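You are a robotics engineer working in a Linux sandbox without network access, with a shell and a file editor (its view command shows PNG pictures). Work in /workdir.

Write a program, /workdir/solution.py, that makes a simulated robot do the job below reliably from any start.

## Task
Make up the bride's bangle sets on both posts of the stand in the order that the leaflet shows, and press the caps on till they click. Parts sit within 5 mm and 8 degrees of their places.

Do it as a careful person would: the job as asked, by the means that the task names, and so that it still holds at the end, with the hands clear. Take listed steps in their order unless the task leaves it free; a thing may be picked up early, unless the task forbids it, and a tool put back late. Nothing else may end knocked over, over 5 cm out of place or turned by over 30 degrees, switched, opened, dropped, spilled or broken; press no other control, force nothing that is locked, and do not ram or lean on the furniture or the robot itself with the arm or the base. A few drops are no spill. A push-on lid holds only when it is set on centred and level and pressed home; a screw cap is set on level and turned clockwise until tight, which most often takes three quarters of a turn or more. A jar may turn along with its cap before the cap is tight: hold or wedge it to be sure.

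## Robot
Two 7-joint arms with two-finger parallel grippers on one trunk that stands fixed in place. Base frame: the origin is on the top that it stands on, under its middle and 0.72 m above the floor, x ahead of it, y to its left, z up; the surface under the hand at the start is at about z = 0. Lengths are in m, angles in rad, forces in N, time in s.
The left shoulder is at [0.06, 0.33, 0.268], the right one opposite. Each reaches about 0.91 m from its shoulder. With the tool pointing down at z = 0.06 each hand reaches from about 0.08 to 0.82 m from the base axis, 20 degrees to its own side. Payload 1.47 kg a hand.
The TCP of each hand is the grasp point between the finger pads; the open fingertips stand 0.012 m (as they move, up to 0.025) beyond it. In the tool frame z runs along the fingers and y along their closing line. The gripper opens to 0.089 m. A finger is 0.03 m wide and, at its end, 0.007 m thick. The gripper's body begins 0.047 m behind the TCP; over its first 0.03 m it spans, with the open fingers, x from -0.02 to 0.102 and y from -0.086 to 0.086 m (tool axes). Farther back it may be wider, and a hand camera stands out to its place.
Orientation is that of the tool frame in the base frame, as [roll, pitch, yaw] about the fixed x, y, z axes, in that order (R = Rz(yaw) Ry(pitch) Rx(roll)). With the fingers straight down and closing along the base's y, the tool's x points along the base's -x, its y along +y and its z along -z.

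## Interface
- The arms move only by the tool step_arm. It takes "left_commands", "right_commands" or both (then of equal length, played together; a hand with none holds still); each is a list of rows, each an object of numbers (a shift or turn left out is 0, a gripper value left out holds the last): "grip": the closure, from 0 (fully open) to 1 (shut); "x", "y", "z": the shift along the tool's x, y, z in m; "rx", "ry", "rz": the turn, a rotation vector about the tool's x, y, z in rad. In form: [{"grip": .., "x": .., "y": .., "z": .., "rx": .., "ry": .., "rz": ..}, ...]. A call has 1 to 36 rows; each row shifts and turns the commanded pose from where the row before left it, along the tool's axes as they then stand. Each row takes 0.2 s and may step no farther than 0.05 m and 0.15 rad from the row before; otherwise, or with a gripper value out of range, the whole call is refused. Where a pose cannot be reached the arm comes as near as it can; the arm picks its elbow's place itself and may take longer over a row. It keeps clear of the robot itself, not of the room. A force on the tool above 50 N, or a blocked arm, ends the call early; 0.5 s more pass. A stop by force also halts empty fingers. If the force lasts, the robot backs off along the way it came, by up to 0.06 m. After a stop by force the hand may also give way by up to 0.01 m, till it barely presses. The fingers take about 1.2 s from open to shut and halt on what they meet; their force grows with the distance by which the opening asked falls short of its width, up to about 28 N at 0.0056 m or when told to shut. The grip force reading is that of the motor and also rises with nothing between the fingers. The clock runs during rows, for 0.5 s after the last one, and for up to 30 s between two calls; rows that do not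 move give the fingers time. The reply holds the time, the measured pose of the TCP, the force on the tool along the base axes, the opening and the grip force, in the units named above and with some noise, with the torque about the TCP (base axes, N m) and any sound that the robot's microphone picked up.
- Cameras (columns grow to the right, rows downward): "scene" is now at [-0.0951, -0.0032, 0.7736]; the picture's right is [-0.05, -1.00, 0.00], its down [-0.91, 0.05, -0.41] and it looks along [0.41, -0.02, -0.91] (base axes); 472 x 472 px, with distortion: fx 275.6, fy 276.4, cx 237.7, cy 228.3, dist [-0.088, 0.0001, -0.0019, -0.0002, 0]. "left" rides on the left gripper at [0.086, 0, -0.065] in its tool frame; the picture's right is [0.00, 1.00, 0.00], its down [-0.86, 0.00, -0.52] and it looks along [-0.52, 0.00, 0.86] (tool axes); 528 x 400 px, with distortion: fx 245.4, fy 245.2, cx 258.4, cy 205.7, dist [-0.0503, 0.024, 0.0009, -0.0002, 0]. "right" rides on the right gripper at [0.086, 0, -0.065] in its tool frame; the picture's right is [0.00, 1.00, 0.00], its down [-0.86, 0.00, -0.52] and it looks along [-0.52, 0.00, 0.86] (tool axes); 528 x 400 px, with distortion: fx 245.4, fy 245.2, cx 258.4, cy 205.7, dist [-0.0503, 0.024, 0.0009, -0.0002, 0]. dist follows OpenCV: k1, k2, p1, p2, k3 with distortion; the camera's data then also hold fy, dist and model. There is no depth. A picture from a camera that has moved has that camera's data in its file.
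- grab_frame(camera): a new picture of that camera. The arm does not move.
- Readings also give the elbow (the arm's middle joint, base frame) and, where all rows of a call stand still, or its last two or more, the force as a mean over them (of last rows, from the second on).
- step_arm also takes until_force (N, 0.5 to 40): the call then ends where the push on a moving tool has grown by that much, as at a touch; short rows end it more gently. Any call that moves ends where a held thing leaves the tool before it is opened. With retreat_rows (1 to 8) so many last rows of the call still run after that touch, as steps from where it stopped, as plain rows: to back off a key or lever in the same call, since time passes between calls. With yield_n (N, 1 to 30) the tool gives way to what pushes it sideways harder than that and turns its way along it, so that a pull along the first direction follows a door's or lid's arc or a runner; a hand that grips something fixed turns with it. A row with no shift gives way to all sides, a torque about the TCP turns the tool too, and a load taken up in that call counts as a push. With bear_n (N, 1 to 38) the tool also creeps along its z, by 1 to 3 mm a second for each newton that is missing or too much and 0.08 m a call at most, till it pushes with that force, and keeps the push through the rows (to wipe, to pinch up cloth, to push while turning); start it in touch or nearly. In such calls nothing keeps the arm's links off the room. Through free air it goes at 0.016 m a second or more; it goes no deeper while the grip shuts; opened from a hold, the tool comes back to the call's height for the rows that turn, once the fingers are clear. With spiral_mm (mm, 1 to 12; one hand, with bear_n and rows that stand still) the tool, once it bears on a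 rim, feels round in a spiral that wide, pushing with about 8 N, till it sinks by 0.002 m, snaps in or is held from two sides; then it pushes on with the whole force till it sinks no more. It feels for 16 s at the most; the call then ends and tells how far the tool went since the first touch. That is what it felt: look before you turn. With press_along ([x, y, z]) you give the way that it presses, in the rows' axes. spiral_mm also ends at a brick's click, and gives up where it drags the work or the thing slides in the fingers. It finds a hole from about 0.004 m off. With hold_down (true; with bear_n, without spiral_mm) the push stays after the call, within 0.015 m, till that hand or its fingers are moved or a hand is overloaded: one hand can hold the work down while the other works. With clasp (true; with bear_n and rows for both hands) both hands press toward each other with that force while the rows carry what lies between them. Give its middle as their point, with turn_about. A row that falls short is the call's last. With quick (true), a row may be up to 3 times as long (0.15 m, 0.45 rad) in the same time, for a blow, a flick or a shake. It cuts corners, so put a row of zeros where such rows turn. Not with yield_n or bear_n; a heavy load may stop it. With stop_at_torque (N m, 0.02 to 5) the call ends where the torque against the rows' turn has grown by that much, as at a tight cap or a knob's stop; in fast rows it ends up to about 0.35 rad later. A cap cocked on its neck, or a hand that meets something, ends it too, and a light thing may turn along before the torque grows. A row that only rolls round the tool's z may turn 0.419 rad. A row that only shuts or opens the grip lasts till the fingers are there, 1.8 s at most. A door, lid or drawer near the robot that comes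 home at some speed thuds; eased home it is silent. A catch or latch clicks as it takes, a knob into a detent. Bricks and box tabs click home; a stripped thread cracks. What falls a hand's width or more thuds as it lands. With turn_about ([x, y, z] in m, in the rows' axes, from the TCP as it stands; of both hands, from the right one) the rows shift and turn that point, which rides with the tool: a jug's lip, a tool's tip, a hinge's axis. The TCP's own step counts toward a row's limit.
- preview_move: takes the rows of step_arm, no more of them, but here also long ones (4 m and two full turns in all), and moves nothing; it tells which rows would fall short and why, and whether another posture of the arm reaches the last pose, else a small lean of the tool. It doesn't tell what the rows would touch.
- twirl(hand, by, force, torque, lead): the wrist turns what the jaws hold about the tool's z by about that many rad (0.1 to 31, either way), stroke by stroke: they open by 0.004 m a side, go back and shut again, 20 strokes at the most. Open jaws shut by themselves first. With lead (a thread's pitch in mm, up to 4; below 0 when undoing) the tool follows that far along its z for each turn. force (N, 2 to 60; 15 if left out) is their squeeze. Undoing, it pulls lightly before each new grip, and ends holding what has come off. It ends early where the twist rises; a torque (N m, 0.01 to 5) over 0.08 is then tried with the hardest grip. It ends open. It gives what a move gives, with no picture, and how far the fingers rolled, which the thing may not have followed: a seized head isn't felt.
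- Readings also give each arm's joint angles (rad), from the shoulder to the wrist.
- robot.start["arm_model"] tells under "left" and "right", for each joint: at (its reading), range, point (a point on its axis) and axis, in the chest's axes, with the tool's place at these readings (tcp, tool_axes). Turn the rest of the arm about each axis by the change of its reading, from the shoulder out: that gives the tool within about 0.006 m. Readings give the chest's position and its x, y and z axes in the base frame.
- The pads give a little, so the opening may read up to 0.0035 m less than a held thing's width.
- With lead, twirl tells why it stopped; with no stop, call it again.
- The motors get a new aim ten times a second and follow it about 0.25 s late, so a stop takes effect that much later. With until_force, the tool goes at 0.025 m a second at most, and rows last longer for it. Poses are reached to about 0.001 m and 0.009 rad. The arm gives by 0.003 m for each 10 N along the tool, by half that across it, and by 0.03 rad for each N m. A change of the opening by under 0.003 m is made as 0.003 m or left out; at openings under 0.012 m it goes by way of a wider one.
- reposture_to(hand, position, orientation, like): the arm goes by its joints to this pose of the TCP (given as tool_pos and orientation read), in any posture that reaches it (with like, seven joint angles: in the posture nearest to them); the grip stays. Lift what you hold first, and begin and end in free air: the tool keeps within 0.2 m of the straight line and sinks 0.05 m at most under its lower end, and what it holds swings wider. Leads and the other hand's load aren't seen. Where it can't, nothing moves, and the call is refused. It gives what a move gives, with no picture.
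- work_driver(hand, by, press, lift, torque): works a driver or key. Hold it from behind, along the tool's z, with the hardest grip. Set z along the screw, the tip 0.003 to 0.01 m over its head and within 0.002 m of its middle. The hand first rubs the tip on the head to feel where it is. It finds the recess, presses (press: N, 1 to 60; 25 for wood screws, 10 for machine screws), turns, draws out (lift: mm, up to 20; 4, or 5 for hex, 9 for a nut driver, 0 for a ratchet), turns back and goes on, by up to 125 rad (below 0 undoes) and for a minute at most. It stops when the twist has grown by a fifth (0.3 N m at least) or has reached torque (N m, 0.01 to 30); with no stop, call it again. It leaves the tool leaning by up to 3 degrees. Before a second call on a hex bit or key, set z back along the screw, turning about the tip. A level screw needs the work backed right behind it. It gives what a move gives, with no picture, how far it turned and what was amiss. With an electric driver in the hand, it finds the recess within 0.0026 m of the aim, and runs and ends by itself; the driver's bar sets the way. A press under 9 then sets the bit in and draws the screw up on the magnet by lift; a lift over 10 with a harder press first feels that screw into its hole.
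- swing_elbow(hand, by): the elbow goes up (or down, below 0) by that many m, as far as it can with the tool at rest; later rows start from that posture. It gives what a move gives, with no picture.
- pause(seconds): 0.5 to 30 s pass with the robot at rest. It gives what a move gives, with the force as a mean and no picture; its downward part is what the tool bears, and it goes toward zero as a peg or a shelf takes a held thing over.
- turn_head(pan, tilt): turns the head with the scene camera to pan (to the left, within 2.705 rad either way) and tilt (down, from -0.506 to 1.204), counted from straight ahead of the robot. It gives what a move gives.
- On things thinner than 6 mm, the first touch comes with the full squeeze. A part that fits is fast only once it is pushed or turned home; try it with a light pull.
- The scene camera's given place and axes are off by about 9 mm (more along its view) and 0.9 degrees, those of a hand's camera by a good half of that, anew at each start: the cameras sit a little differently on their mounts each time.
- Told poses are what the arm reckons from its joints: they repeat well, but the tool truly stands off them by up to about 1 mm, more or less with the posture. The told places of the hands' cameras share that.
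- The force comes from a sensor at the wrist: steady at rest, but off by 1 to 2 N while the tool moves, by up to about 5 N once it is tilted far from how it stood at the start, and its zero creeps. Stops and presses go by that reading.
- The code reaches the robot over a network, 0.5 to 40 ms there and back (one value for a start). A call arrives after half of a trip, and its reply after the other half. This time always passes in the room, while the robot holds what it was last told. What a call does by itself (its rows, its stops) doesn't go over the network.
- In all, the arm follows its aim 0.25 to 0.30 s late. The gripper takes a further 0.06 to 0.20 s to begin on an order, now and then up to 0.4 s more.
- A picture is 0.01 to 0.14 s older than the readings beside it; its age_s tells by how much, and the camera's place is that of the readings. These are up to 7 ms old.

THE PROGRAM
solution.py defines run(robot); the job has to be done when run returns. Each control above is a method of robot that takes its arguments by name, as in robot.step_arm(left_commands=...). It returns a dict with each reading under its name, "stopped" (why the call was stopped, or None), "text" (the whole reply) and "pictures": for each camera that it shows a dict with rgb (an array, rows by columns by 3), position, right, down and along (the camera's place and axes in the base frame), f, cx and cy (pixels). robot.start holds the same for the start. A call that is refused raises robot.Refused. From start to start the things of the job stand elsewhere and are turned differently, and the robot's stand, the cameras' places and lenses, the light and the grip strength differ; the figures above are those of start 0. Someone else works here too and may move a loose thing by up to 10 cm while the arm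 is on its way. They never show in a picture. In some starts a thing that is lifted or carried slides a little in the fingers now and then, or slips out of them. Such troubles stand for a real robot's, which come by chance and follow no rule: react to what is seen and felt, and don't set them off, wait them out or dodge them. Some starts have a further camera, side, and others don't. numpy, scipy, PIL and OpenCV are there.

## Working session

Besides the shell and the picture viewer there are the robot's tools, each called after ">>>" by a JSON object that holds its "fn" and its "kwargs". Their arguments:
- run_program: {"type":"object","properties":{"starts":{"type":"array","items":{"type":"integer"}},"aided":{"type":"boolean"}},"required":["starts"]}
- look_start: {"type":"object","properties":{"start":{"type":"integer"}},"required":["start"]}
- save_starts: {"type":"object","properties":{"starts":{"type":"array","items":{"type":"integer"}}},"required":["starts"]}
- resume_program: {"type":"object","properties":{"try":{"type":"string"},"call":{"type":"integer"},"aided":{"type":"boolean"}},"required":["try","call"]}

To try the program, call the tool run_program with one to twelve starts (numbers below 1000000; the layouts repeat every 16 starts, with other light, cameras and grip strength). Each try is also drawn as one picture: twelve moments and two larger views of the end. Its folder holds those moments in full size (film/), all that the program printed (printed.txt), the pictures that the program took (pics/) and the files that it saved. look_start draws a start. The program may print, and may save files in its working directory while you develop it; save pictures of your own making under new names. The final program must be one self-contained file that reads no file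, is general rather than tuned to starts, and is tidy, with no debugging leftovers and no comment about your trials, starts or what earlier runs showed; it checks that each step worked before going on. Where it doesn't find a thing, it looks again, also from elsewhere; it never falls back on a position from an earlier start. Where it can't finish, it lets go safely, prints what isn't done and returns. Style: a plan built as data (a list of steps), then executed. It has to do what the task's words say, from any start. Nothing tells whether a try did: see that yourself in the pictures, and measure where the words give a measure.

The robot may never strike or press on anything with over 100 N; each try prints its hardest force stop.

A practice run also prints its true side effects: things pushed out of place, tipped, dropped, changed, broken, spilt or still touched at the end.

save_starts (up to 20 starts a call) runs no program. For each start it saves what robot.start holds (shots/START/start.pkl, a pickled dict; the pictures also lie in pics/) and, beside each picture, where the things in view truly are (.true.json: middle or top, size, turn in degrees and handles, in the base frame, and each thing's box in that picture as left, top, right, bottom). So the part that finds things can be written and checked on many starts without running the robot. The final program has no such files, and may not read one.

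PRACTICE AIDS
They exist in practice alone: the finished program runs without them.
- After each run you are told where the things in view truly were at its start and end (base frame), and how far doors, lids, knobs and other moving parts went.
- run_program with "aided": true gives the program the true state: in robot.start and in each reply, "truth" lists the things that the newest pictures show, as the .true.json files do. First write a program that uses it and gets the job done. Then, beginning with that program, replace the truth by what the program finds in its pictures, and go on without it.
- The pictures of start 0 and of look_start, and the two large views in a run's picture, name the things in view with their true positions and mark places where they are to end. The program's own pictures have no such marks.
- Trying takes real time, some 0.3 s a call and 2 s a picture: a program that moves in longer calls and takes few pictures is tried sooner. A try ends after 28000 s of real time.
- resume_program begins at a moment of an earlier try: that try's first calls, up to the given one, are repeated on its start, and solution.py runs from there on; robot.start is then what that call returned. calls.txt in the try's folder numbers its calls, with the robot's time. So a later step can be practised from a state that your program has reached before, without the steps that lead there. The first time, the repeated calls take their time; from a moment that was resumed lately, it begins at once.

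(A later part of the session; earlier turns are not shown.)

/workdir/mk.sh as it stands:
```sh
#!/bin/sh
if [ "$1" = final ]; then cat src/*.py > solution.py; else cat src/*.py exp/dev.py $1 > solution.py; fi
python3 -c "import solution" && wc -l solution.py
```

```bash
cd /workdir && cat src/d_rig.py
```

```text
# ---------------------------------------------------------------- what is known of the bench

@dataclass(eq=False)
class Part:
    votes: Counter                  # for its kind; a better view has more of them
    foot: np.ndarray                # middle of its underside
    tilt: np.ndarray = field(default_factory=lambda: np.eye(3))
    failures: int = 0

    @property
    def kind(self):
        return self.votes.most_common(1)[0][0]


class Bench:
    """The stand, the leaflet and the loose parts as last seen, and the room that is left to the arms."""

    # The arms stay in a bay round the stand, and above whatever stands on the next bench.
    BEHIND, TO_THE_RIGHT, TO_THE_LEFT = 0.44, 0.585, 0.53

    def __init__(self):
        self.middle = None          # where the stand was first seen
        self.posts = None           # the two posts' axes on the bench top
        self.leaflet = None         # (x, y, yaw) of the middle of its lower edge
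        self.parts = []
        self.stacks = ([], [])

    def stand_pose(self):
        along = self.posts[1] - self.posts[0]
        return self.posts.mean(0), np.arctan2(-along[0], along[1])

    def plate_edges(self):
        """A place on the bench beside each edge of the stand's plate."""
        middle, yaw = self.stand_pose()
        outwards = np.array([(0, -1), (0, 1), (-1, 0), (1, 0)]) * np.add(PLATE_HALF, 0.02)
        return middle + outwards @ rot(2, yaw)[:, :2].T

    def stack_top(self, post):
        return PLATE_TOP + sum(HEIGHT[kind] for kind in self.stacks[post] if kind != "cap")

    def gap(self, points, but_part=None, but_post=None):
        """Distance from the points to the room and the things in it, but for the one worked on."""
        if self.middle is None:
            return points[..., 2] - LEAFLET_HEIGHT
        local = points - self.middle
        gaps = [self.BEHIND - local[..., 0], local[..., 1] + self.TO_THE_RIGHT,
                box_gap(local, np.array([0, self.TO_THE_LEFT + 1, 0]), (1, 1, 0.085)),
                box_gap(local, np.array([0.5, self.TO_THE_LEFT + 1.09, 0]), (0.3, 1, 0.27)),
                self.leaflet_gap(points), self.stand_gap(points, but_post)]
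        low = points[..., 2] < 0.1
        parts_gap = np.ones(low.shape)
        for part in self.parts:
            if part is not but_part:
                gap = column_gap(points[low], part.foot, BANGLE_OUTER, part.foot[2] + HEIGHT[part.kind])
                parts_gap[low] = np.minimum(parts_gap[low], gap + 0.01)
        return np.min(gaps + [parts_gap], 0)

    def stand_gap(self, points, but_post=None):
        middle, yaw = self.stand_pose()
        gaps = [box_gap(points, middle, (*PLATE_HALF, PLATE_TOP - SAFE_GAP), yaw)]
        for post in {0, 1} - {but_post}:
            top = 0.125 if "cap" in self.stacks[post] else self.stack_top(post) - SAFE_GAP
            gaps += [column_gap(points, self.posts[post], POST_RADIUS, 0.11),
                     column_gap(points, self.posts[post], BANGLE_OUTER, top)]
        return np.min(gaps, 0)

    def leaflet_gap(self, points):
        """The leaflet is a card on a prop. Until it is found, all the back of the bay counts as leaflet."""
        found = self.leaflet is not None
        pose = self.leaflet if found else self.middle + (0.19, 0, 0)
        x, y, z = np.moveaxis((points - at_height(pose, 0)) @ rot(2, pose[2]), -1, 0)
        return np.max([np.abs(y) - (LEAFLET_WIDTH / 2 if found else 0.5), z - LEAFLET_HEIGHT,
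                       z * np.sin(LEAFLET_LEAN) - x * np.cos(LEAFLET_LEAN)], 0) - 0.005

    def cells(self, pitch):
        """Points all over the bay's bench top."""
        x, y, _ = self.middle
        return grid(np.arange(-0.04, x + self.BEHIND - 0.02, pitch),
                    np.arange(y - self.TO_THE_RIGHT + 0.02, y + self.TO_THE_LEFT + 0.06, pitch), 0.0).reshape(-1, 3)

    def note(self, seen, overlooked):
        """Take in the parts that a picture shows; forget those that it would show, had they stayed."""
        for part in seen:
            known = min(self.parts, key=lambda other: norm(other.foot - part.foot), default=None)
            if known is None or norm(known.foot - part.foot) > 0.03:
                self.parts.append(part)
                continue
            known.votes = part.votes + known.votes if norm(known.foot - part.foot) < 0.012 else part.votes
            known.foot = part.foot
            overlooked = [other for other in overlooked if other is not known]
        self.parts = [part for part in self.parts if part not in overlooked]


# ---------------------------------------------------------------- moving the robot

FULL_OPENING = 0.089


class Rig:
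    """The robot's controls, put in terms of poses in the base frame and of clear routes."""

    def __init__(self, robot, bench):
        self.robot, self.bench, self.state = robot, bench, robot.start
        self.arms = {hand: Arm(robot.start, hand) for hand in HANDS}
        self.feet = [at_height(arm.shoulder, 0) for arm in self.arms.values()]
        self.loaded = dict.fromkeys(HANDS, False)
        self.mounts = {}            # of the hand cameras that are calibrated
        self.shunned = {hand: [] for hand in HANDS}     # postures that the robot would not go to
        self.clicked = False        # whether a cap was heard to snap home

    def call(self, control, **arguments):
        """Run one control; returns why it was stopped, or None."""
        try:
            self.state = getattr(self.robot, control)(**arguments)
        except self.robot.Refused as refusal:
            raise Trouble(f"{control} was refused: {refusal}") from None
        self.clicked |= any(sound in str(self.state.get("heard")) for sound in ("snap", "click"))
        return self.state["stopped"]

    def pose(self, hand):
        return (np.array(self.state[f"{hand}_tool_pos"]),
                Rotation.from_euler("xyz", self.state[f"{hand}_orientation"]).as_matrix())

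    def joints(self, hand):
        return np.array(self.state[f"{hand}_joint angles"])

    def opening(self, hand):
        return self.state[f"{hand}_grip_width"]

    def force(self, hand):
        return np.array(self.state.get(f"{hand}_mean force", self.state[f"{hand}_force"]))

    def rows(self, hand, rows, **options):
        return self.call("step_arm", **{f"{hand}_commands": rows}, **options)

    def grip(self, hand, opening):
        return self.rows(hand, [{"grip": float(np.clip(1 - opening / FULL_OPENING, 0, 1))}, {}])

    def move(self, hand, position, axes=None, step=0.03, rest=0, **options):
        """Go straight to a pose, then stand still for some rows; returns why it was stopped, or None."""
        start, R = self.pose(hand)
        turn = np.zeros(3) if axes is None else Rotation.from_matrix(R.T @ axes).as_rotvec()
        count = int(np.clip(np.ceil(max(norm(position - start) / step, norm(turn) / 0.1)), 1, 36 - rest))
        rows = []
        for _ in range(count):
            values = np.concatenate([R.T @ (position - start), turn]) / count
            rows.append(dict(zip(("x", "y", "z", "rx", "ry", "rz"), values.tolist())))
            R = R @ spin(turn / count)
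        return self.rows(hand, rows + [{}] * rest, **options)

    def press(self, hand, force, **options):
        self.rows(hand, [{}] * 10, bear_n=force, press_along=(-UP @ self.pose(hand)[1]).tolist(), **options)

    def move_freely(self, hand, position, axes=None, **options):
        """A straight move that has to arrive."""
        stopped = self.move(hand, position, axes, **options)
        if not stopped and norm(self.pose(hand)[0] - position) > 0.004:
            stopped = self.move(hand, position, axes, **options)
        if stopped or norm(self.pose(hand)[0] - position) > 0.004:
            raise Trouble(stopped or "the arm fell short")

    def rise(self, hand, z=0.165):
        """Go straight up to at least that height."""
        position = self.pose(hand)[0]
        if position[2] < z:
            self.move_freely(hand, at_height(position, z))

    def space(self, hand, opening=None, loaded=None, alone=False, **worked_on):
        """The space that an arm moves in; alone counts only the other arm's shoulder, as when that is parked."""
        opening = self.opening(hand) if opening is None else opening
        gripper = tool_balls(opening, self.loaded[hand] if loaded is None else loaded)
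        other = other_hand(hand)
        posture = np.zeros(7) if alone else self.joints(other)
        centres, radii, link = self.arms[other].balls(posture[None], tool_balls(FULL_OPENING, False))
        counted = link <= (2 if alone else 7)
        return Space(self.arms[hand], self.joints(hand), self.feet, gripper,
                     lambda points: self.bench.gap(points, **worked_on), (centres[0, counted], radii[counted]),
                     self.shunned[hand])

    def travel(self, hand, goal):
        """Take the arm through free air to a posture."""
        route = self.space(hand).route(self.joints(hand), goal)
        if route is None:
            self.shunned[hand].append(goal)
            raise Trouble(f"no clear route for the {hand} arm")
        for posture in route:
            self.reposture(hand, posture)

    def reposture(self, hand, posture, splits=2):
        """Go straight by the joints; a way that the robot refuses is tried again in halves."""
        frames = self.arms[hand].frames(posture[None])
        (position,), (axes,) = frames[-1]
        try:
            stopped = self.call("reposture_to", hand=hand, position=position.tolist(), like=posture.tolist(),
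                                orientation=Rotation.from_matrix(axes).as_euler("xyz").tolist())
        except Trouble:
            self.shunned[hand].append(posture)
            if not splits:
                raise
            self.reposture(hand, (self.joints(hand) + posture) / 2, splits - 1)
            return self.reposture(hand, posture, splits - 1)
        if stopped:
            raise Trouble(stopped)
        reached = self.arms[hand].frames(self.joints(hand)[None])
        if max(norm(a[0] - b[0])[0] for a, b in zip(frames, reached)) > 0.04:
            self.shunned[hand].append(posture)
            raise Trouble(f"the {hand} arm took another posture")

    def reach(self, hand, track):
        """Go to where a track of postures begins, with the other arm out of its way."""
        self.make_room(hand, track)
        self.travel(hand, track[0])
        self.rows(hand, [{}])

    def best_way(self, hands, positions, axes, extra_cost=0.0):
        """The easiest (hand, pose index, postures) to one of the tool poses; None if all are out of reach."""
        extra_cost = extra_cost + np.zeros(len(axes))
        ways = [(cost, hand, index, track) for hand in hands
                for cost, index, track in self.space(hand, alone=True).approaches(positions, axes, extra_cost)[:1]]
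        return min(ways, key=lambda way: way[0])[1:] if ways else None

    def make_room(self, hand, postures):
        """Park the other arm, if need be, away from these postures and from the way through them."""
        corners = np.vstack([self.joints(hand), postures])
        sweep = np.vstack([np.linspace(a, b, 2 + int(np.abs(b - a).max() / 0.3))
                           for a, b in zip(corners, corners[1:])])
        gripper = tool_balls(FULL_OPENING, False)
        centres, radii, _ = self.arms[hand].balls(sweep, gripper)
        swept = centres.reshape(-1, 3), np.tile(radii, len(sweep))
        other = other_hand(hand)
        arm, space = self.arms[other], self.space(other)

        def room_left(posture, balls=swept):
            centres, radii, _ = arm.balls(posture[None], gripper)
            return min(balls_gap(centres[0, 3:], radii[3:], *balls), 0.15)

        now, at_outset = room_left(self.joints(other)), room_left(self.joints(other), (centres[0], radii))
        if now > np.clip(at_outset - 0.003, 0.045, 0.07):
            return
        headings, reaches = grid(np.arange(-1.6, 1.7, 0.4), (0.24, 0.36)).reshape(-1, 2).T
        positions = at_height(arm.shoulder, 0.38) + rot(2, headings)[:, :, 0] * reaches[:, None]
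        parks = space.approaches(positions, tool_down(headings), 0.3 * np.abs(headings))
        for _, _, (posture,) in sorted(parks, key=lambda park: park[0] - 60 * room_left(park[2][0]))[:4]:
            if room_left(posture) > now + 0.005 and space.route(self.joints(other), posture):
                return self.travel(other, posture)

    def look(self, camera):
        picture = self.robot.grab_frame(camera=camera)["pictures"][camera]
        return View(picture, self.mounts.get(camera, np.zeros(6)))

    def unblocked(self, eye, points, spare=0.0):
        """Whether parts at the points can be seen from the eye: steeply enough and past all that stands fixed."""
        shares = np.linspace(0, 0.7, 15)[:, None]
        rays = points + shares[..., None] * (eye - points)
        gaps = np.min([self.bench.stand_gap(rays), self.bench.leaflet_gap(rays), fixture_gap(rays, self.feet)], 0)
        steep = norm((eye - points)[:, :2]) + 2 * spare < min(1.2 * eye[2], 0.38)
        return steep & (gaps > (0.012 + spare) * (1 - shares)).all(0)

    def in_sight(self, view, points, spare=0.0):
        """Whether parts at the points show whole, with some room to spare, in a picture just taken."""
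        outlines = points[:, None] + (0.035 + spare) * spokes(UP, 8)
        clear = self.unblocked(view.eye, points, spare) & view.frames(outlines).all(1)
        rays, lengths = unit(points - view.eye), norm(points - view.eye)[:, None]
        for hand, arm in self.arms.items():
            (centres,), radii, _ = arm.balls(self.joints(hand)[None], tool_balls(self.opening(hand), False))
            along = rays @ (centres - view.eye).T
            aside = np.sqrt(np.maximum(norm(centres - view.eye) ** 2 - along ** 2, 0))
            clear &= ((along < 0.04) | (aside > radii + (0.02 + spare) * along / lengths)).all(1)
        return clear


def other_hand(hand):
    return HANDS[1 - HANDS.index(hand)]
```

```bash
cd /workdir && sed -n 1,340p src/e_job.py
```

```text
# ---------------------------------------------------------------- looking for things

class Scout:
    """Takes the hand cameras to where they see the stand, the leaflet and the parts."""

    def __init__(self, rig):
        self.rig, self.bench = rig, rig.bench
        self.doubtful = []          # round spots that did not look like a part lying flat

    def views_around(self):
        """Pictures from where the arms stand: as they are, with the wrists rolled and with the head turned."""
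        rig = self.rig
        for camera in HANDS + ("scene",):
            yield rig.look(camera)
        for hand in reversed(HANDS):
            for roll in np.linspace(-2.5, 2.5, 6):
                sweep = np.linspace(rig.joints(hand), np.append(rig.joints(hand)[:6], roll), 20)
                gaps = rig.space(hand).gap(sweep)
                if gaps.min() > min(gaps[0] - 0.005, 0.01):
                    rig.reposture(hand, sweep[-1])
                    yield rig.look(hand)
        if "head pan, tilt" in rig.state:
            for pan in (-0.9, 0.0, 0.9):
                rig.call("turn_head", pan=pan, tilt=1.0)
                yield rig.look("scene")

    def find_stand(self):
        for view in self.views_around():
            fill, posts = spot_posts(view)
            if fill > 0.6:
                self.bench.posts, self.bench.middle = posts, posts.mean(0)
                try:
                    return self.look_down_on_stand(HANDS)
                except Trouble:
                    self.bench.middle = None
        raise Trouble("the stand is nowhere to be seen")

    def calibrate_cameras(self):
        """Circle the stand with each hand that reaches it, to learn how its camera sits."""
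        rig, bench = self.rig, self.bench
        leans = np.array([0, -0.2, 0.2])
        for hand in sorted(set(HANDS) - set(rig.mounts), key=lambda h: norm(rig.pose(h)[0] - bench.middle)):
            away = bench.middle - rig.arms[hand].shoulder
            views = []
            for turn, z in ((0, 0.29), (-0.7, 0.18), (-2.1, 0.18), (0.7, 0.18), (2.1, 0.18)):
                axes = tool_down(np.arctan2(away[1], away[0]) + turn, leans)
                way = rig.best_way([hand], np.tile(at_height(bench.posts.mean(0), z), (3, 1)), axes, 20 * abs(leans))
                if way:
                    rig.reach(hand, way[2])
                    views.append(rig.look(hand))
            if len(views) < 4:
                continue
            try:
                rig.mounts[hand], bench.posts = calibrate(views, bench.posts)
            except Trouble:
                self.look_down_on_stand([hand])
                raise
            if norm(bench.posts.mean(0) - bench.middle) < 0.04:
                bench.middle = bench.posts.mean(0)
        if not rig.mounts:
            raise Trouble("neither hand reaches the stand")

    def look_down_on_stand(self, hands):
        """Find both posts anew from high above where they were, with the hand turned every way if need be."""
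        above = at_height(self.bench.posts.mean(0), 0.3)
        for headings in (HEADINGS[::2], *HEADINGS.reshape(4, -1)):
            way = self.rig.best_way(hands, np.tile(above, (len(headings), 1)), tool_down(headings))
            if way:
                self.rig.reach(way[0], way[2])
                posts = fit_posts(self.rig.look(way[0]), self.bench.posts)
                if posts is not None:
                    self.bench.posts = posts
                    return
        raise Trouble("the posts are not where they were seen")

    def sight_post(self, hand, view, post):
        """Bring the stand's place up to date from a view of one post; returns whether that view showed it."""
        match, foot, _ = fit_post(view, self.bench.posts[post], 0.008)
        if match > GOOD_MATCH:
            self.bench.posts = self.bench.posts + foot - self.bench.posts[post]
            return True
        self.look_down_on_stand([hand])
        return False

    def look_from(self, hands, positions, axes, extra_cost=0.0):
        """A picture from the easiest of some tool poses."""
        way = self.rig.best_way(hands, positions, axes, extra_cost)
        if not way:
            raise Trouble("no hand reaches a place to look from")
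        self.rig.reach(way[0], way[2])
        return self.rig.look(way[0])

    def look_at_stack(self, hand, post):
        """A picture of a post from the side and above."""
        headings, leans = grid(HEADINGS, (0, -0.2)).reshape(-1, 2).T
        axes = tool_down(headings, leans)
        for _ in range(2):
            eyes = self.bench.posts[post] + 0.125 * rot(2, headings)[:, :, 0]
            positions = (eyes - axes @ CAMERA) * (1, 1, 0) + 0.165 * UP
            turn = 1 - axes[:, :, 0] @ self.rig.pose(hand)[1][:, 0]
            view = self.look_from([hand], positions, axes, 2 * turn)
            if self.sight_post(hand, view, post):
                return view
        raise Trouble("the post's top cannot be seen")

    def find_leaflet(self):
        """Look for the leaflet behind the stand, from several sides if need be."""
        bench = self.bench
        for side in (0, 0.3, -0.3):
            sides = side + np.array([0, -0.2, 0.2, -0.4, 0.4])
            axes = tool_down(np.pi + sides, -0.73)
            eyes = bench.middle + (0.29, 0, 0.33) - 0.31 * rot(2, sides)[:, :, 0]
            view = self.look_from(self.rig.mounts, eyes - axes @ CAMERA, axes, 3 * abs(sides - side))
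            pose, match = fit_leaflet(view, bench.middle + (0.25, 0, 0), (0.09, 0.2, 0.27), CARD_AND_PLAN)
            if match > 0.5:
                bench.leaflet = pose
                return
        raise Trouble("the leaflet is nowhere to be seen")

    def read_leaflet(self):
        """The order of the bangles, once two pictures from close by agree on it."""
        self.find_leaflet()
        leaflet, readings = self.bench.leaflet, []
        sides, leans = grid((0, -0.2, 0.2), (-0.5, -0.35, -0.65)).reshape(-1, 2).T
        axes = tool_down(np.pi + leaflet[2] + sides, leans)
        for distance, side in ((0.19, 0), (0.21, 0), (0.21, -0.2), (0.21, 0.2), (0.24, 0)):
            eyes = on_leaflet(leaflet, np.array([[0.58, 0.28]])) - distance * axes @ unit(np.array([-0.3, 0, 1]))
            awkward = 5 * abs(sides - side) + 3 * abs(leans + 0.5)
            view = self.look_from(self.rig.mounts, eyes - axes @ CAMERA, axes, awkward)
            pose, match = fit_leaflet(view, leaflet, (0, 0, 0), UPPER_PANELS)
            order = read_order(view, pose) if match > 0.25 else None
            if order and order in readings:
                return order
            readings.append(order)
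        raise Trouble("the leaflet cannot be read")

    def look_for_parts(self, hand, aim=np.inf):
        """Take a picture from where the hand is, and note the parts in it; aim is what the fingers point at."""
        rig, bench = self.rig, self.bench
        view = rig.look(hand)
        spots = round_spots(view, 0.0)
        spots = spots[(rig.in_sight(view, spots) | (norm(spots - aim) < 0.02))
                      & (spots[:, 1] < bench.middle[1] + bench.TO_THE_LEFT + 0.1)]
        seen = [identify(view, spot) for spot in spots]
        self.doubtful += [spot for spot, part in zip(spots, seen)
                          if not part and all(norm(spot - other) > 0.05 for other in self.doubtful)]
        bench.note([part for part in seen if part],
                   [part for part in bench.parts if rig.in_sight(view, part.foot[None], 0.008)[0]])
        return view

    def search(self, wanted):
        """Look over the bench, where most of it is unsearched first, till the wanted parts are all found."""
        rig, bench = self.rig, self.bench
        unsearched, eyes, axes = bench.cells(0.03), bench.cells(0.11) + 0.36 * UP, tool_down(HEADINGS[::3])
        untried = np.ones((len(eyes), len(axes)), bool) & (bench.gap(eyes) > 0.05)[:, None]
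        gains = None
        while Counter(wanted) - Counter(part.kind for part in bench.parts):
            if gains is None:
                gains = np.array([(in_field(eye, axes, unsearched) & rig.unblocked(eye, unsearched, 0.012)).sum(1)
                                  for eye in eyes])
            gains = gains * untried
            if gains.max() < 1:
                return False
            best = np.argsort(-gains, axis=None)[:min(16, np.count_nonzero(gains))]
            i, j = np.unravel_index(best, gains.shape)
            way = rig.best_way(rig.mounts, eyes[i] - axes[j] @ CAMERA, axes[j], -4 * gains[i, j] / gains.max())
            if way:
                hand, k, track = way
                untried[i[k], j[k]], gains = False, None
                rig.reach(hand, track)
                view = self.look_for_parts(hand)
                aslant = unit(view.eye - unsearched)[:, 2] < 0.97
                unsearched = unsearched[~(aslant & rig.in_sight(view, unsearched, 0.01))]
            else:
                untried[i, j] = False
        return True

    def find_stray(self, kind, place):
        """A part near a place that does not lie flat on the bench, by pictures from three sides; or None."""
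        views, turns = [], np.linspace(-1.2, 1.2, 9)
        for side in (0.4, 2.5, 4.6):
            axes, eye = tool_down(side + turns), place + 0.1 * rot(2, side)[:, 0] + 0.3 * UP
            with suppress(Trouble):
                views.append(self.look_from(self.rig.mounts, eye - axes @ CAMERA, axes, 2 * abs(turns)))
        if len(views) < 2:
            return None
        shapes = [kind] if kind in BANGLES else [kind, UPTURNED]
        return max((fit_stray(views, shape, place, self.bench.posts) for shape in shapes), key=lambda fit: fit[0])[1]


def in_field(eye, axes, points):
    """For each tool orientation, which points a hand camera at the eye would show well, above the fingers."""
    x, y, z = np.moveaxis((points - eye) @ axes, -1, 0)
    return (x < -0.02 * z) & (x > -0.7 * z) & (np.abs(y) < 0.75 * z - 0.4 * x) & (np.hypot(x, y) > 0.26 * z)


# ---------------------------------------------------------------- handling the parts

HEADINGS = np.arange(24) * np.pi / 12
LEANS = (0.0, -0.2, 0.2, -0.4, 0.4, -0.55, 0.6, 0.8)
EDGE_ON = (-1.4, 1.7)               # leans with the fingers nearly in a part's plane
TOPPLING = 0.83                     # a part let go at this tilt falls flat; an upturned cap rests on rim and knob
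HOVER, CARRY_HEIGHT = 0.14, 0.14
DEEPEST = 0.05                      # a held bangle goes no lower on its post: the palm would meet the pin


@dataclass(frozen=True)
class Grip:
    width: float                    # of the part, where it is held
    aside: float                    # of the part's middle from the TCP, along the closing line
    tips: float                     # height of the fingertips above the part's foot
    wide: float                     # the openings to come with, to squeeze with and to let go with
    tight: float
    loose: float
    beyond: float = 0.0             # how much farther the fingers reach, along their length

    def hold(self, lean):
        tips = np.array([0, self.aside, tip_reach(self.width) - self.beyond])
        return np.append(tips - (self.tips + 0.008 * abs(np.sin(lean))) * UP @ tool_down(0, lean), lean)


BY_KNOB = Grip(2 * KNOB_RADIUS, 0.0, 0.013, 0.050, 0.010, 0.045)
ACROSS = Grip(2 * BANGLE_OUTER, 0.0, 0.003, 0.078, 0.052, 0.074)
BY_WALL = [Grip(0.007, aside, 0.003, 0.028, 0.0, 0.028) for aside in (-0.027, 0.027)]     # out of a tight place
BY_RIM = {kind: Grip(0.061, 0.0, waist(kind) - 0.005, 0.078, 0.050, 0.078, 0.013) for kind in HEIGHT}   # to turn over
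BY_RIM_SHALLOW = replace(BY_RIM[UPTURNED], beyond=0.003)


@dataclass
class Load:
    hand: str
    kind: str
    grip: Grip
    hold: np.ndarray

    @property
    def to_turn(self):
        return self.grip in (*BY_RIM.values(), BY_RIM_SHALLOW)


class Handler:
    """Picks the parts up and puts them on the posts, one at a time."""

    def __init__(self, scout):
        self.scout, self.rig, self.bench = scout, scout.rig, scout.bench
        self.load = None
        self.carrier = None         # the hand that took this step's part, till that is back on the bench
        self.tried = np.inf         # the place where a hand last went to take a part
        self.blocked = []           # (part's foot, tool axes) of the ways down on which the hand met something
        self.rescues = 0
        self.rng = np.random.default_rng(0)

    def seat(self, kind, post):
        """How low a held part's foot goes on the post."""
        return POST_TOP if kind == "cap" else max(self.bench.stack_top(post), DEEPEST) + 0.001

    def ways_down(self, load, part):
        """Ways to a loose part, along the fingers; after a failure, others than the last."""
        axes = part.tilt @ tool_down(HEADINGS, load.hold[3])
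        cost = part.failures * self.rng.random(len(axes)) + abs(axes[:, 2, 1])
        for foot, before in self.blocked:
            if norm(foot - part.foot) < 0.005:
                cost[(axes[:, :, 2] @ before[:, 2] > 0.985) & (abs(axes[:, :, 1] @ before[:, 1]) > 0.9)] = np.inf
        space = self.rig.space(load.hand, load.grip.wide, False, alone=True, but_part=part)
        ways = space.approaches(part.foot - axes @ load.hold[:3], axes, cost, [-HOVER * axes[:, :, 2]])
        return [way for way in ways if np.isfinite(way[0])]

    def ways_on(self, load, post):
        """Ways onto a post: from a place where the camera sees its top, across and then straight down."""
        axes, foot = tool_down(HEADINGS, load.hold[3]), at_height(self.bench.posts[post], self.seat(load.kind, post))
        positions = foot - axes @ load.hold[:3]
        lifts = np.tile((CARRY_HEIGHT - foot[2]) * UP, (len(axes), 1))
        eyes, sight_lines = positions + lifts + axes @ CAMERA, axes @ (-0.22, 0, 1)
        aims = eyes + sight_lines * (POST_TOP - eyes[:, 2:]) / sight_lines[:, 2:]
        space = self.rig.space(load.hand, load.grip.width, True, alone=True, but_post=post)
        return space.approaches(positions, axes, np.zeros(len(axes)), [lifts, (foot - aims) * (1, 1, 0)])

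    def choose_grasp(self, part, post=None):
        """The best (load, way) to take a part, so that it can go onto the post if one is given; or None."""
        grips = [ACROSS] + (BY_WALL if post is None else [])
        grips = {"cap": [BY_KNOB], UPTURNED: [BY_RIM[UPTURNED], BY_RIM_SHALLOW]}.get(part.kind, grips)
        best_cost, best = np.inf, None
        for lean, hand, grip in product(LEANS, self.rig.mounts, grips):
            if best_cost < 8 * abs(lean) + 2.5:
                break
            load = Load(hand, part.kind, grip, grip.hold(lean))
            down = self.ways_down(load, part)
            onward = down if post is None or not down else self.ways_on(load, post)
            if onward:
                cost = down[0][0] + onward[0][0] + 8 * abs(lean) + (grip is not grips[0])
                cost += part.failures * self.rng.random()
                if cost < best_cost:
                    best_cost, best = cost, (load, down[0])
        return best

    def turning_grasp(self, part):
        """The best (load, way) to take a steeply tilted part edge on, so that it can be toppled; or None."""
        if part.tilt[2, 2] > (0.8 if part.kind == UPTURNED else 0.35):
            return None
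        grip = BY_RIM[part.kind]
        loads = [Load(hand, part.kind, grip, grip.hold(lean)) for hand, lean in product(self.rig.mounts, EDGE_ON)]
        grasps = [(load, way) for load in loads for way in self.ways_down(load, part)[:1]]
        return min(grasps, key=lambda grasp: grasp[1][0], default=None)

    def bring(self, kind, post):
        """Put a part of this kind on the post: the one in the hand, if that will do."""
        if self.load and (self.load.kind != kind or self.load.grip not in (ACROSS, BY_KNOB)):
            self.set_down()
        if not self.load:
            self.carrier = None
            self.fetch(kind, post)
        self.put_on(post)

    def fetch(self, kind, post):
        """Pick up a part for a post. One that cannot go there as it lies is first moved to a better place."""
        self.find(kind, post)
        for _ in range(2):
            parts = sorted((part for part in self.bench.parts if part.kind == kind),
                           key=lambda part: 0.2 * part.failures + norm(part.foot - self.bench.posts[post]))
            for part in parts:
                grasp = self.choose_grasp(part, post)
                if grasp:
                    return self.pick(part, *grasp)
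            if not any(self.relocate(part, post) for part in parts):
                break
        raise Trouble(f"no {kind} part is within reach")

    def find(self, kind, post):
        """See to it that a part of this kind is known to lie flat on the bench."""
        scout, bench = self.scout, self.bench
        if scout.search([kind]):        # one that is still there after a try may be lying askew
            places = [part.foot for part in bench.parts if part.kind == kind and norm(part.foot - self.tried) < 0.045]
        else:
            places = [*scout.doubtful[:-4:-1], *bench.plate_edges()]
        if any(self.rescue(kind, place, post) for place in places):
            scout.search([kind])
        if all(part.kind != kind for part in bench.parts):
            raise Trouble(f"no {kind} part is to be seen")

    def rescue(self, kind, place, post):
```

```bash
cd /workdir && sed -n 341,670p src/e_job.py
```

```text
        """Lay out a part that has come to rest askew near a place; returns whether there was one."""
        bench = self.bench
        for moves in range(5):
            stray = self.scout.find_stray(kind, place)
            if not stray:
                return moves > 0
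            bench.parts = [part for part in bench.parts if part.kind != kind or norm(part.foot - stray.foot) > 0.05]
            stray.failures = self.rescues
            self.rescues += 1
            laid = self.relocate(stray, post)
            if not laid:
                raise Trouble(f"the {kind} part has come to rest out of reach")
            self.rescues = 0
            if laid in bench.parts:
                return True
            place = at_height(laid.foot, 0)
        raise Trouble(f"the {kind} part will not lie flat")

    def relocate(self, part, post):
        """Move a part to a better place; returns it as it was left there, or None if it is out of reach."""
        grasp = self.turning_grasp(part) or self.choose_grasp(part)
        if not grasp:
            return None
        self.pick(part, *grasp)
        return self.set_down(post)

    def look_again(self, part, load):
        """Make sure, from right above it, that a part on the bench is what and where it was thought to be."""
        planned = part.foot
        self.scout.look_for_parts(load.hand, planned)
        if part.foot is planned and part in self.bench.parts:
            self.bench.parts.remove(part)
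        if part not in self.bench.parts or part.kind != load.kind or norm(part.foot - planned) > 0.008:
            raise Trouble(f"the {load.kind} part is not where it was seen")

    def pick(self, part, load, way):
        rig, hand, on_bench = self.rig, load.hand, part in self.bench.parts
        axes = part.tilt @ tool_down(HEADINGS[way[1]], load.hold[3])
        part.failures += 1
        rig.grip(hand, load.grip.wide)
        rig.reach(hand, way[2])
        if on_bench:
            self.tried = part.foot
            self.look_again(part, load)
        position = part.foot - axes @ load.hold[:3]
        try:
            rig.move_freely(hand, position - 0.03 * axes[:, 2], axes)
            rig.move(hand, position, axes, step=0.005, rest=1, until_force=4)
            if norm(rig.pose(hand)[0] - position) > 0.003:
                self.blocked.append((part.foot, axes))
                raise Trouble("the hand met something on its way down")
            rig.grip(hand, load.grip.tight)
            self.bench.parts = [other for other in self.bench.parts if other is not part]
            if not self.holds(load):
                rig.grip(hand, load.grip.loose)
                raise Trouble(f"the fingers missed the {load.kind} part")
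            reached, axes_reached = rig.pose(hand)
            load.hold[[0, 2]] = (part.foot - reached) @ axes_reached[:, [0, 2]]
            self.take(load)
            if not on_bench:
                rig.rise(hand, reached[2] + 0.025)
        finally:
            rig.move_freely(hand, position - HOVER * axes[:, 2], axes)

    def take(self, load):
        self.load, self.carrier = load, load.hand
        self.rig.loaded[load.hand], self.rig.clicked = True, False

    def let_go(self):
        load, self.load = self.load, None
        self.rig.loaded[load.hand] = False
        self.rig.grip(load.hand, load.grip.loose)

    def holds(self, load):
        return abs(self.rig.opening(load.hand) + 0.001 - load.grip.width) <= 0.004

    def check_grip(self):
        load = self.load
        if not self.holds(load):
            self.let_go()
            raise Trouble(f"the {load.kind} part has left the fingers")

    def layings(self, place):
        """The poses in which the held part can be left at a place. An upturned cap is righted in two moves."""
        kind = self.load.kind
        if not self.load.to_turn:
            return [Part(Counter({kind: 100}), place)]
        over = kind == UPTURNED and self.load.hold[3] in EDGE_ON
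        tilts = rot(2, HEADINGS[::3]) @ rot(1, np.pi - TOPPLING if over else TOPPLING)
        middle = at_height(place, BANGLE_OUTER * np.sin(TOPPLING) + 0.001)
        return [Part(Counter({kind: 1}), middle - waist(kind) * tilt[:, 2], tilt) for tilt in tilts]

    def can_go_on(self, part, post):
        """Whether the held part, once left in this pose, can be taken for its next move."""
        if not self.load.to_turn:
            return post is None or self.choose_grasp(part, post) is not None
        if self.load.hold[3] in EDGE_ON:
            return True
        grasp = self.turning_grasp(part)
        return grasp is not None and grasp[1][0] < 2.5

    def choose_laying(self, post):
        """A (pose, way) to leave the held part on a free place near the stand."""
        bench = self.bench
        places = bench.cells(0.06)
        places = places[(bench.gap(places) > 0.07) & (fixture_gap(places, self.rig.feet) > 0.1)]
        places = places[np.argsort(norm(places - bench.posts.mean(0)))[:30]]
        for most_awkward, place in product((1.5, np.inf), places):
            options = [(part, way) for part in self.layings(place) for way in self.ways_down(self.load, part)[:1]]
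            for part, way in sorted(options, key=lambda option: option[1][0]):
                if way[0] < most_awkward and self.can_go_on(part, post):
                    return part, way
        raise Trouble(f"no free place for the {self.load.kind} part")

    def set_down(self, post=None):
        """Leave the held part where it can go onto the post from, if one is given; returns it as it was left."""
        rig, bench, load = self.rig, self.bench, self.load
        self.check_grip()
        part, way = self.choose_laying(post)
        axes = part.tilt @ tool_down(HEADINGS[way[1]], load.hold[3])
        position = part.foot - axes @ load.hold[:3]
        rig.reach(load.hand, way[2])
        try:
            rig.move_freely(load.hand, position - 0.03 * axes[:, 2], axes)
            rig.move(load.hand, position, axes, step=0.004, until_force=4)
            self.check_grip()
            self.let_go()
            if not load.to_turn:
                bench.parts.append(part)
            self.carrier = None
        finally:
            rig.move_freely(load.hand, position - HOVER * axes[:, 2], axes)
        return part

    def line_up(self, post):
        """Bring the held part level and centred over the post, by a picture that shows both."""
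        rig, load = self.rig, self.load
        for _ in range(3):
            self.check_grip()
            ways = self.ways_on(load, post)
            if not ways:
                break
            rig.reach(load.hand, ways[0][2])
            self.check_grip()
            view, before = rig.look(load.hand), load.hold
            hold, match = fit_held(view, load.kind, rig.pose(load.hand), before)
            if match < 0.42:
                break
            load.hold = hold
            seen = load.kind if load.kind == "cap" else bangle_colour(view, *self.held_pose(), view.white())
            if seen != load.kind:
                load.kind = seen
                break
            if self.scout.sight_post(load.hand, view, post) and abs(hold[3] - before[3]) < 0.1:
                axes = tool_down(HEADINGS[ways[0][1]], hold[3])
                for z in (CARRY_HEIGHT - 0.005, PIN_TOP + 0.006):
                    rig.move_freely(load.hand, at_height(self.bench.posts[post], z) - axes @ hold[:3], axes, rest=1)
                return axes
        self.set_down()
        raise Trouble("the part has to be taken anew")

    def held_pose(self):
        return held_pose(self.rig.pose(self.load.hand), self.load.hold)

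    def put_on(self, post):
        """Lower the held part onto the post and let go of it, but only once it has gone down."""
        rig, load = self.rig, self.load
        axes = self.line_up(post)
        seat = self.seat(load.kind, post)
        position = at_height(self.bench.posts[post], seat) - axes @ load.hold[:3]
        try:
            if load.kind == "cap":
                rig.move(load.hand, position, axes, step=0.002, until_force=3)
                self.check_grip()
                rig.press(load.hand, 9)
                if self.held_pose()[0][2] > seat + 0.007:
                    rig.press(load.hand, 12, spiral_mm=3)
                if self.held_pose()[0][2] < seat + 0.007:
                    self.press_till_click(load.hand)
            else:
                rig.move(load.hand, position, axes, step=0.004, until_force=6, yield_n=2)
            self.check_grip()
            if self.held_pose()[0][2] > seat + 0.007 and not rig.clicked:
                raise Trouble(f"the {load.kind} part does not go down")
            self.let_go()
        finally:
            rig.rise(load.hand)

    def press_till_click(self, hand):
        for force in (19, 28, 38, 38):
            if not self.rig.clicked:
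                self.rig.press(hand, force)

    def push_down(self, hand, post, opening, height, till_click=False):
        """Push on what is on a post with the fingertips, from the given height on; returns how low they got."""
        rig = self.rig
        headings, leans = grid(HEADINGS, (0, -0.2, 0.2)).reshape(-1, 2).T
        axes = tool_down(headings, leans)
        positions = at_height(self.bench.posts[post], height) - tip_reach(opening) * axes[:, :, 2]
        lifts = np.tile((0.15 - height) * UP, (len(axes), 1))
        ways = rig.space(hand, opening, alone=True, but_post=post).approaches(positions, axes, 20 * abs(leans), [lifts])
        if not ways:
            raise Trouble("the post is out of reach")
        _, k, track = ways[0]
        rig.grip(hand, opening)
        rig.reach(hand, track)
        try:
            rig.move(hand, positions[k], axes[k], step=0.004, until_force=6, yield_n=3)
            if till_click:
                self.press_till_click(hand)
            return rig.pose(hand)[0][2] - positions[k, 2] + height
        finally:
            rig.rise(hand)


# ---------------------------------------------------------------- the plan

@dataclass
class Step:
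    title: str
    action: Callable
    arguments: tuple = ()
    tries: int = 3


class Job:
    """The steps of the job. Each one raises Trouble unless it has seen or felt that it worked."""

    def __init__(self, robot):
        self.bench = Bench()
        self.rig = Rig(robot, self.bench)
        self.scout = Scout(self.rig)
        self.handler = Handler(self.scout)
        self.order = []

    def plan(self):
        posts = list(enumerate(("right", "left")))
        return [Step("find the stand", self.scout.find_stand),
                Step("calibrate the hand cameras", self.scout.calibrate_cameras),
                Step("read the leaflet", self.read_leaflet),
                Step("find the parts", self.find_parts),
                *(Step(f"thread bangle {layer + 1} onto the {side} post", self.thread, (layer, post), tries=10)
                  for layer in range(LAYERS) for post, side in posts),
                *(Step(f"press a cap onto the {side} post", self.cap, (post,), tries=10) for post, side in posts)]

    def ending(self):
        return [Step("put down what is held", self.put_down), Step("take the hands clear", self.clear_hands)]

    def read_leaflet(self):
        self.order = self.scout.read_leaflet()
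        print("The leaflet shows, from the bottom up:", ", ".join(self.order))

    def find_parts(self):
        if not self.scout.search(2 * (self.order + ["cap"])):
            print("Not all parts are in sight yet; they will be looked for again in their turn.")

    def thread(self, layer, post):
        self.add(self.order[layer], post, self.bangle_is_on)

    def cap(self, post):
        self.add("cap", post, self.cap_is_on)

    def add(self, kind, post, is_on):
        """Put a part on a post. One that left the fingers in an earlier try is first looked for at the stand."""
        handler = self.handler
        astray = handler.carrier and not handler.load
        if not astray or handler.rescue(kind, self.bench.posts.mean(0), post) or not is_on(post):
            handler.bring(kind, post)
            if not is_on(post):
                raise Trouble(f"the {kind} part is not on the post")
        self.bench.stacks[post].append(kind)
        handler.carrier = None

    def bangle_is_on(self, post):
        """Whether the next bangle is on the post; one that has caught on its way down is pushed on."""
        bench, hand = self.bench, self.handler.carrier
        top = bench.stack_top(post) + HEIGHT[self.order[len(bench.stacks[post])]]
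        view = self.scout.look_at_stack(hand, post)
        excess = stack_height(view, bench.posts[post]) - min(top, POST_SHOULDER)
        if excess > 0.008:
            lowest = max(top, DEEPEST)
            if self.handler.push_down(hand, post, 2 * BANGLE_INNER + 0.002, lowest) > lowest + 0.004:
                raise Trouble("the bangle sticks on the post")
        return excess > -0.007

    def cap_is_on(self, post):
        """Whether a cap is on the post; one that has not clicked yet is pressed till it does."""
        hand = self.handler.carrier
        view = self.scout.look_at_stack(hand, post)
        if fit_post(view, self.bench.posts[post], 0.003)[2] != "cap":
            return False
        if not self.rig.clicked:
            self.handler.push_down(hand, post, 0.0, POST_TOP + HEIGHT["cap"], till_click=True)
        if not self.rig.clicked:
            raise Trouble("the cap has not clicked")
        return True

    def put_down(self):
        if self.handler.load:
            self.handler.set_down()

    def clear_hands(self):
        for hand in HANDS:
            self.rig.rise(hand, 0.24)


def execute(plan):
    """Carry out the steps in turn, each with its tries; returns those that are not done."""
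    for number, step in enumerate(plan):
        for _ in range(step.tries):
            try:
                step.action(*step.arguments)
                break
            except Trouble as trouble:
                print(f"{step.title}: {trouble}")
        else:
            return plan[number:]
    return []


def run(robot):
    job = Job(robot)
    undone = execute(job.plan()) + execute(job.ending())
    print("Not done: " + "; ".join(step.title for step in undone) if undone else "Both bangle sets are made up.")
```

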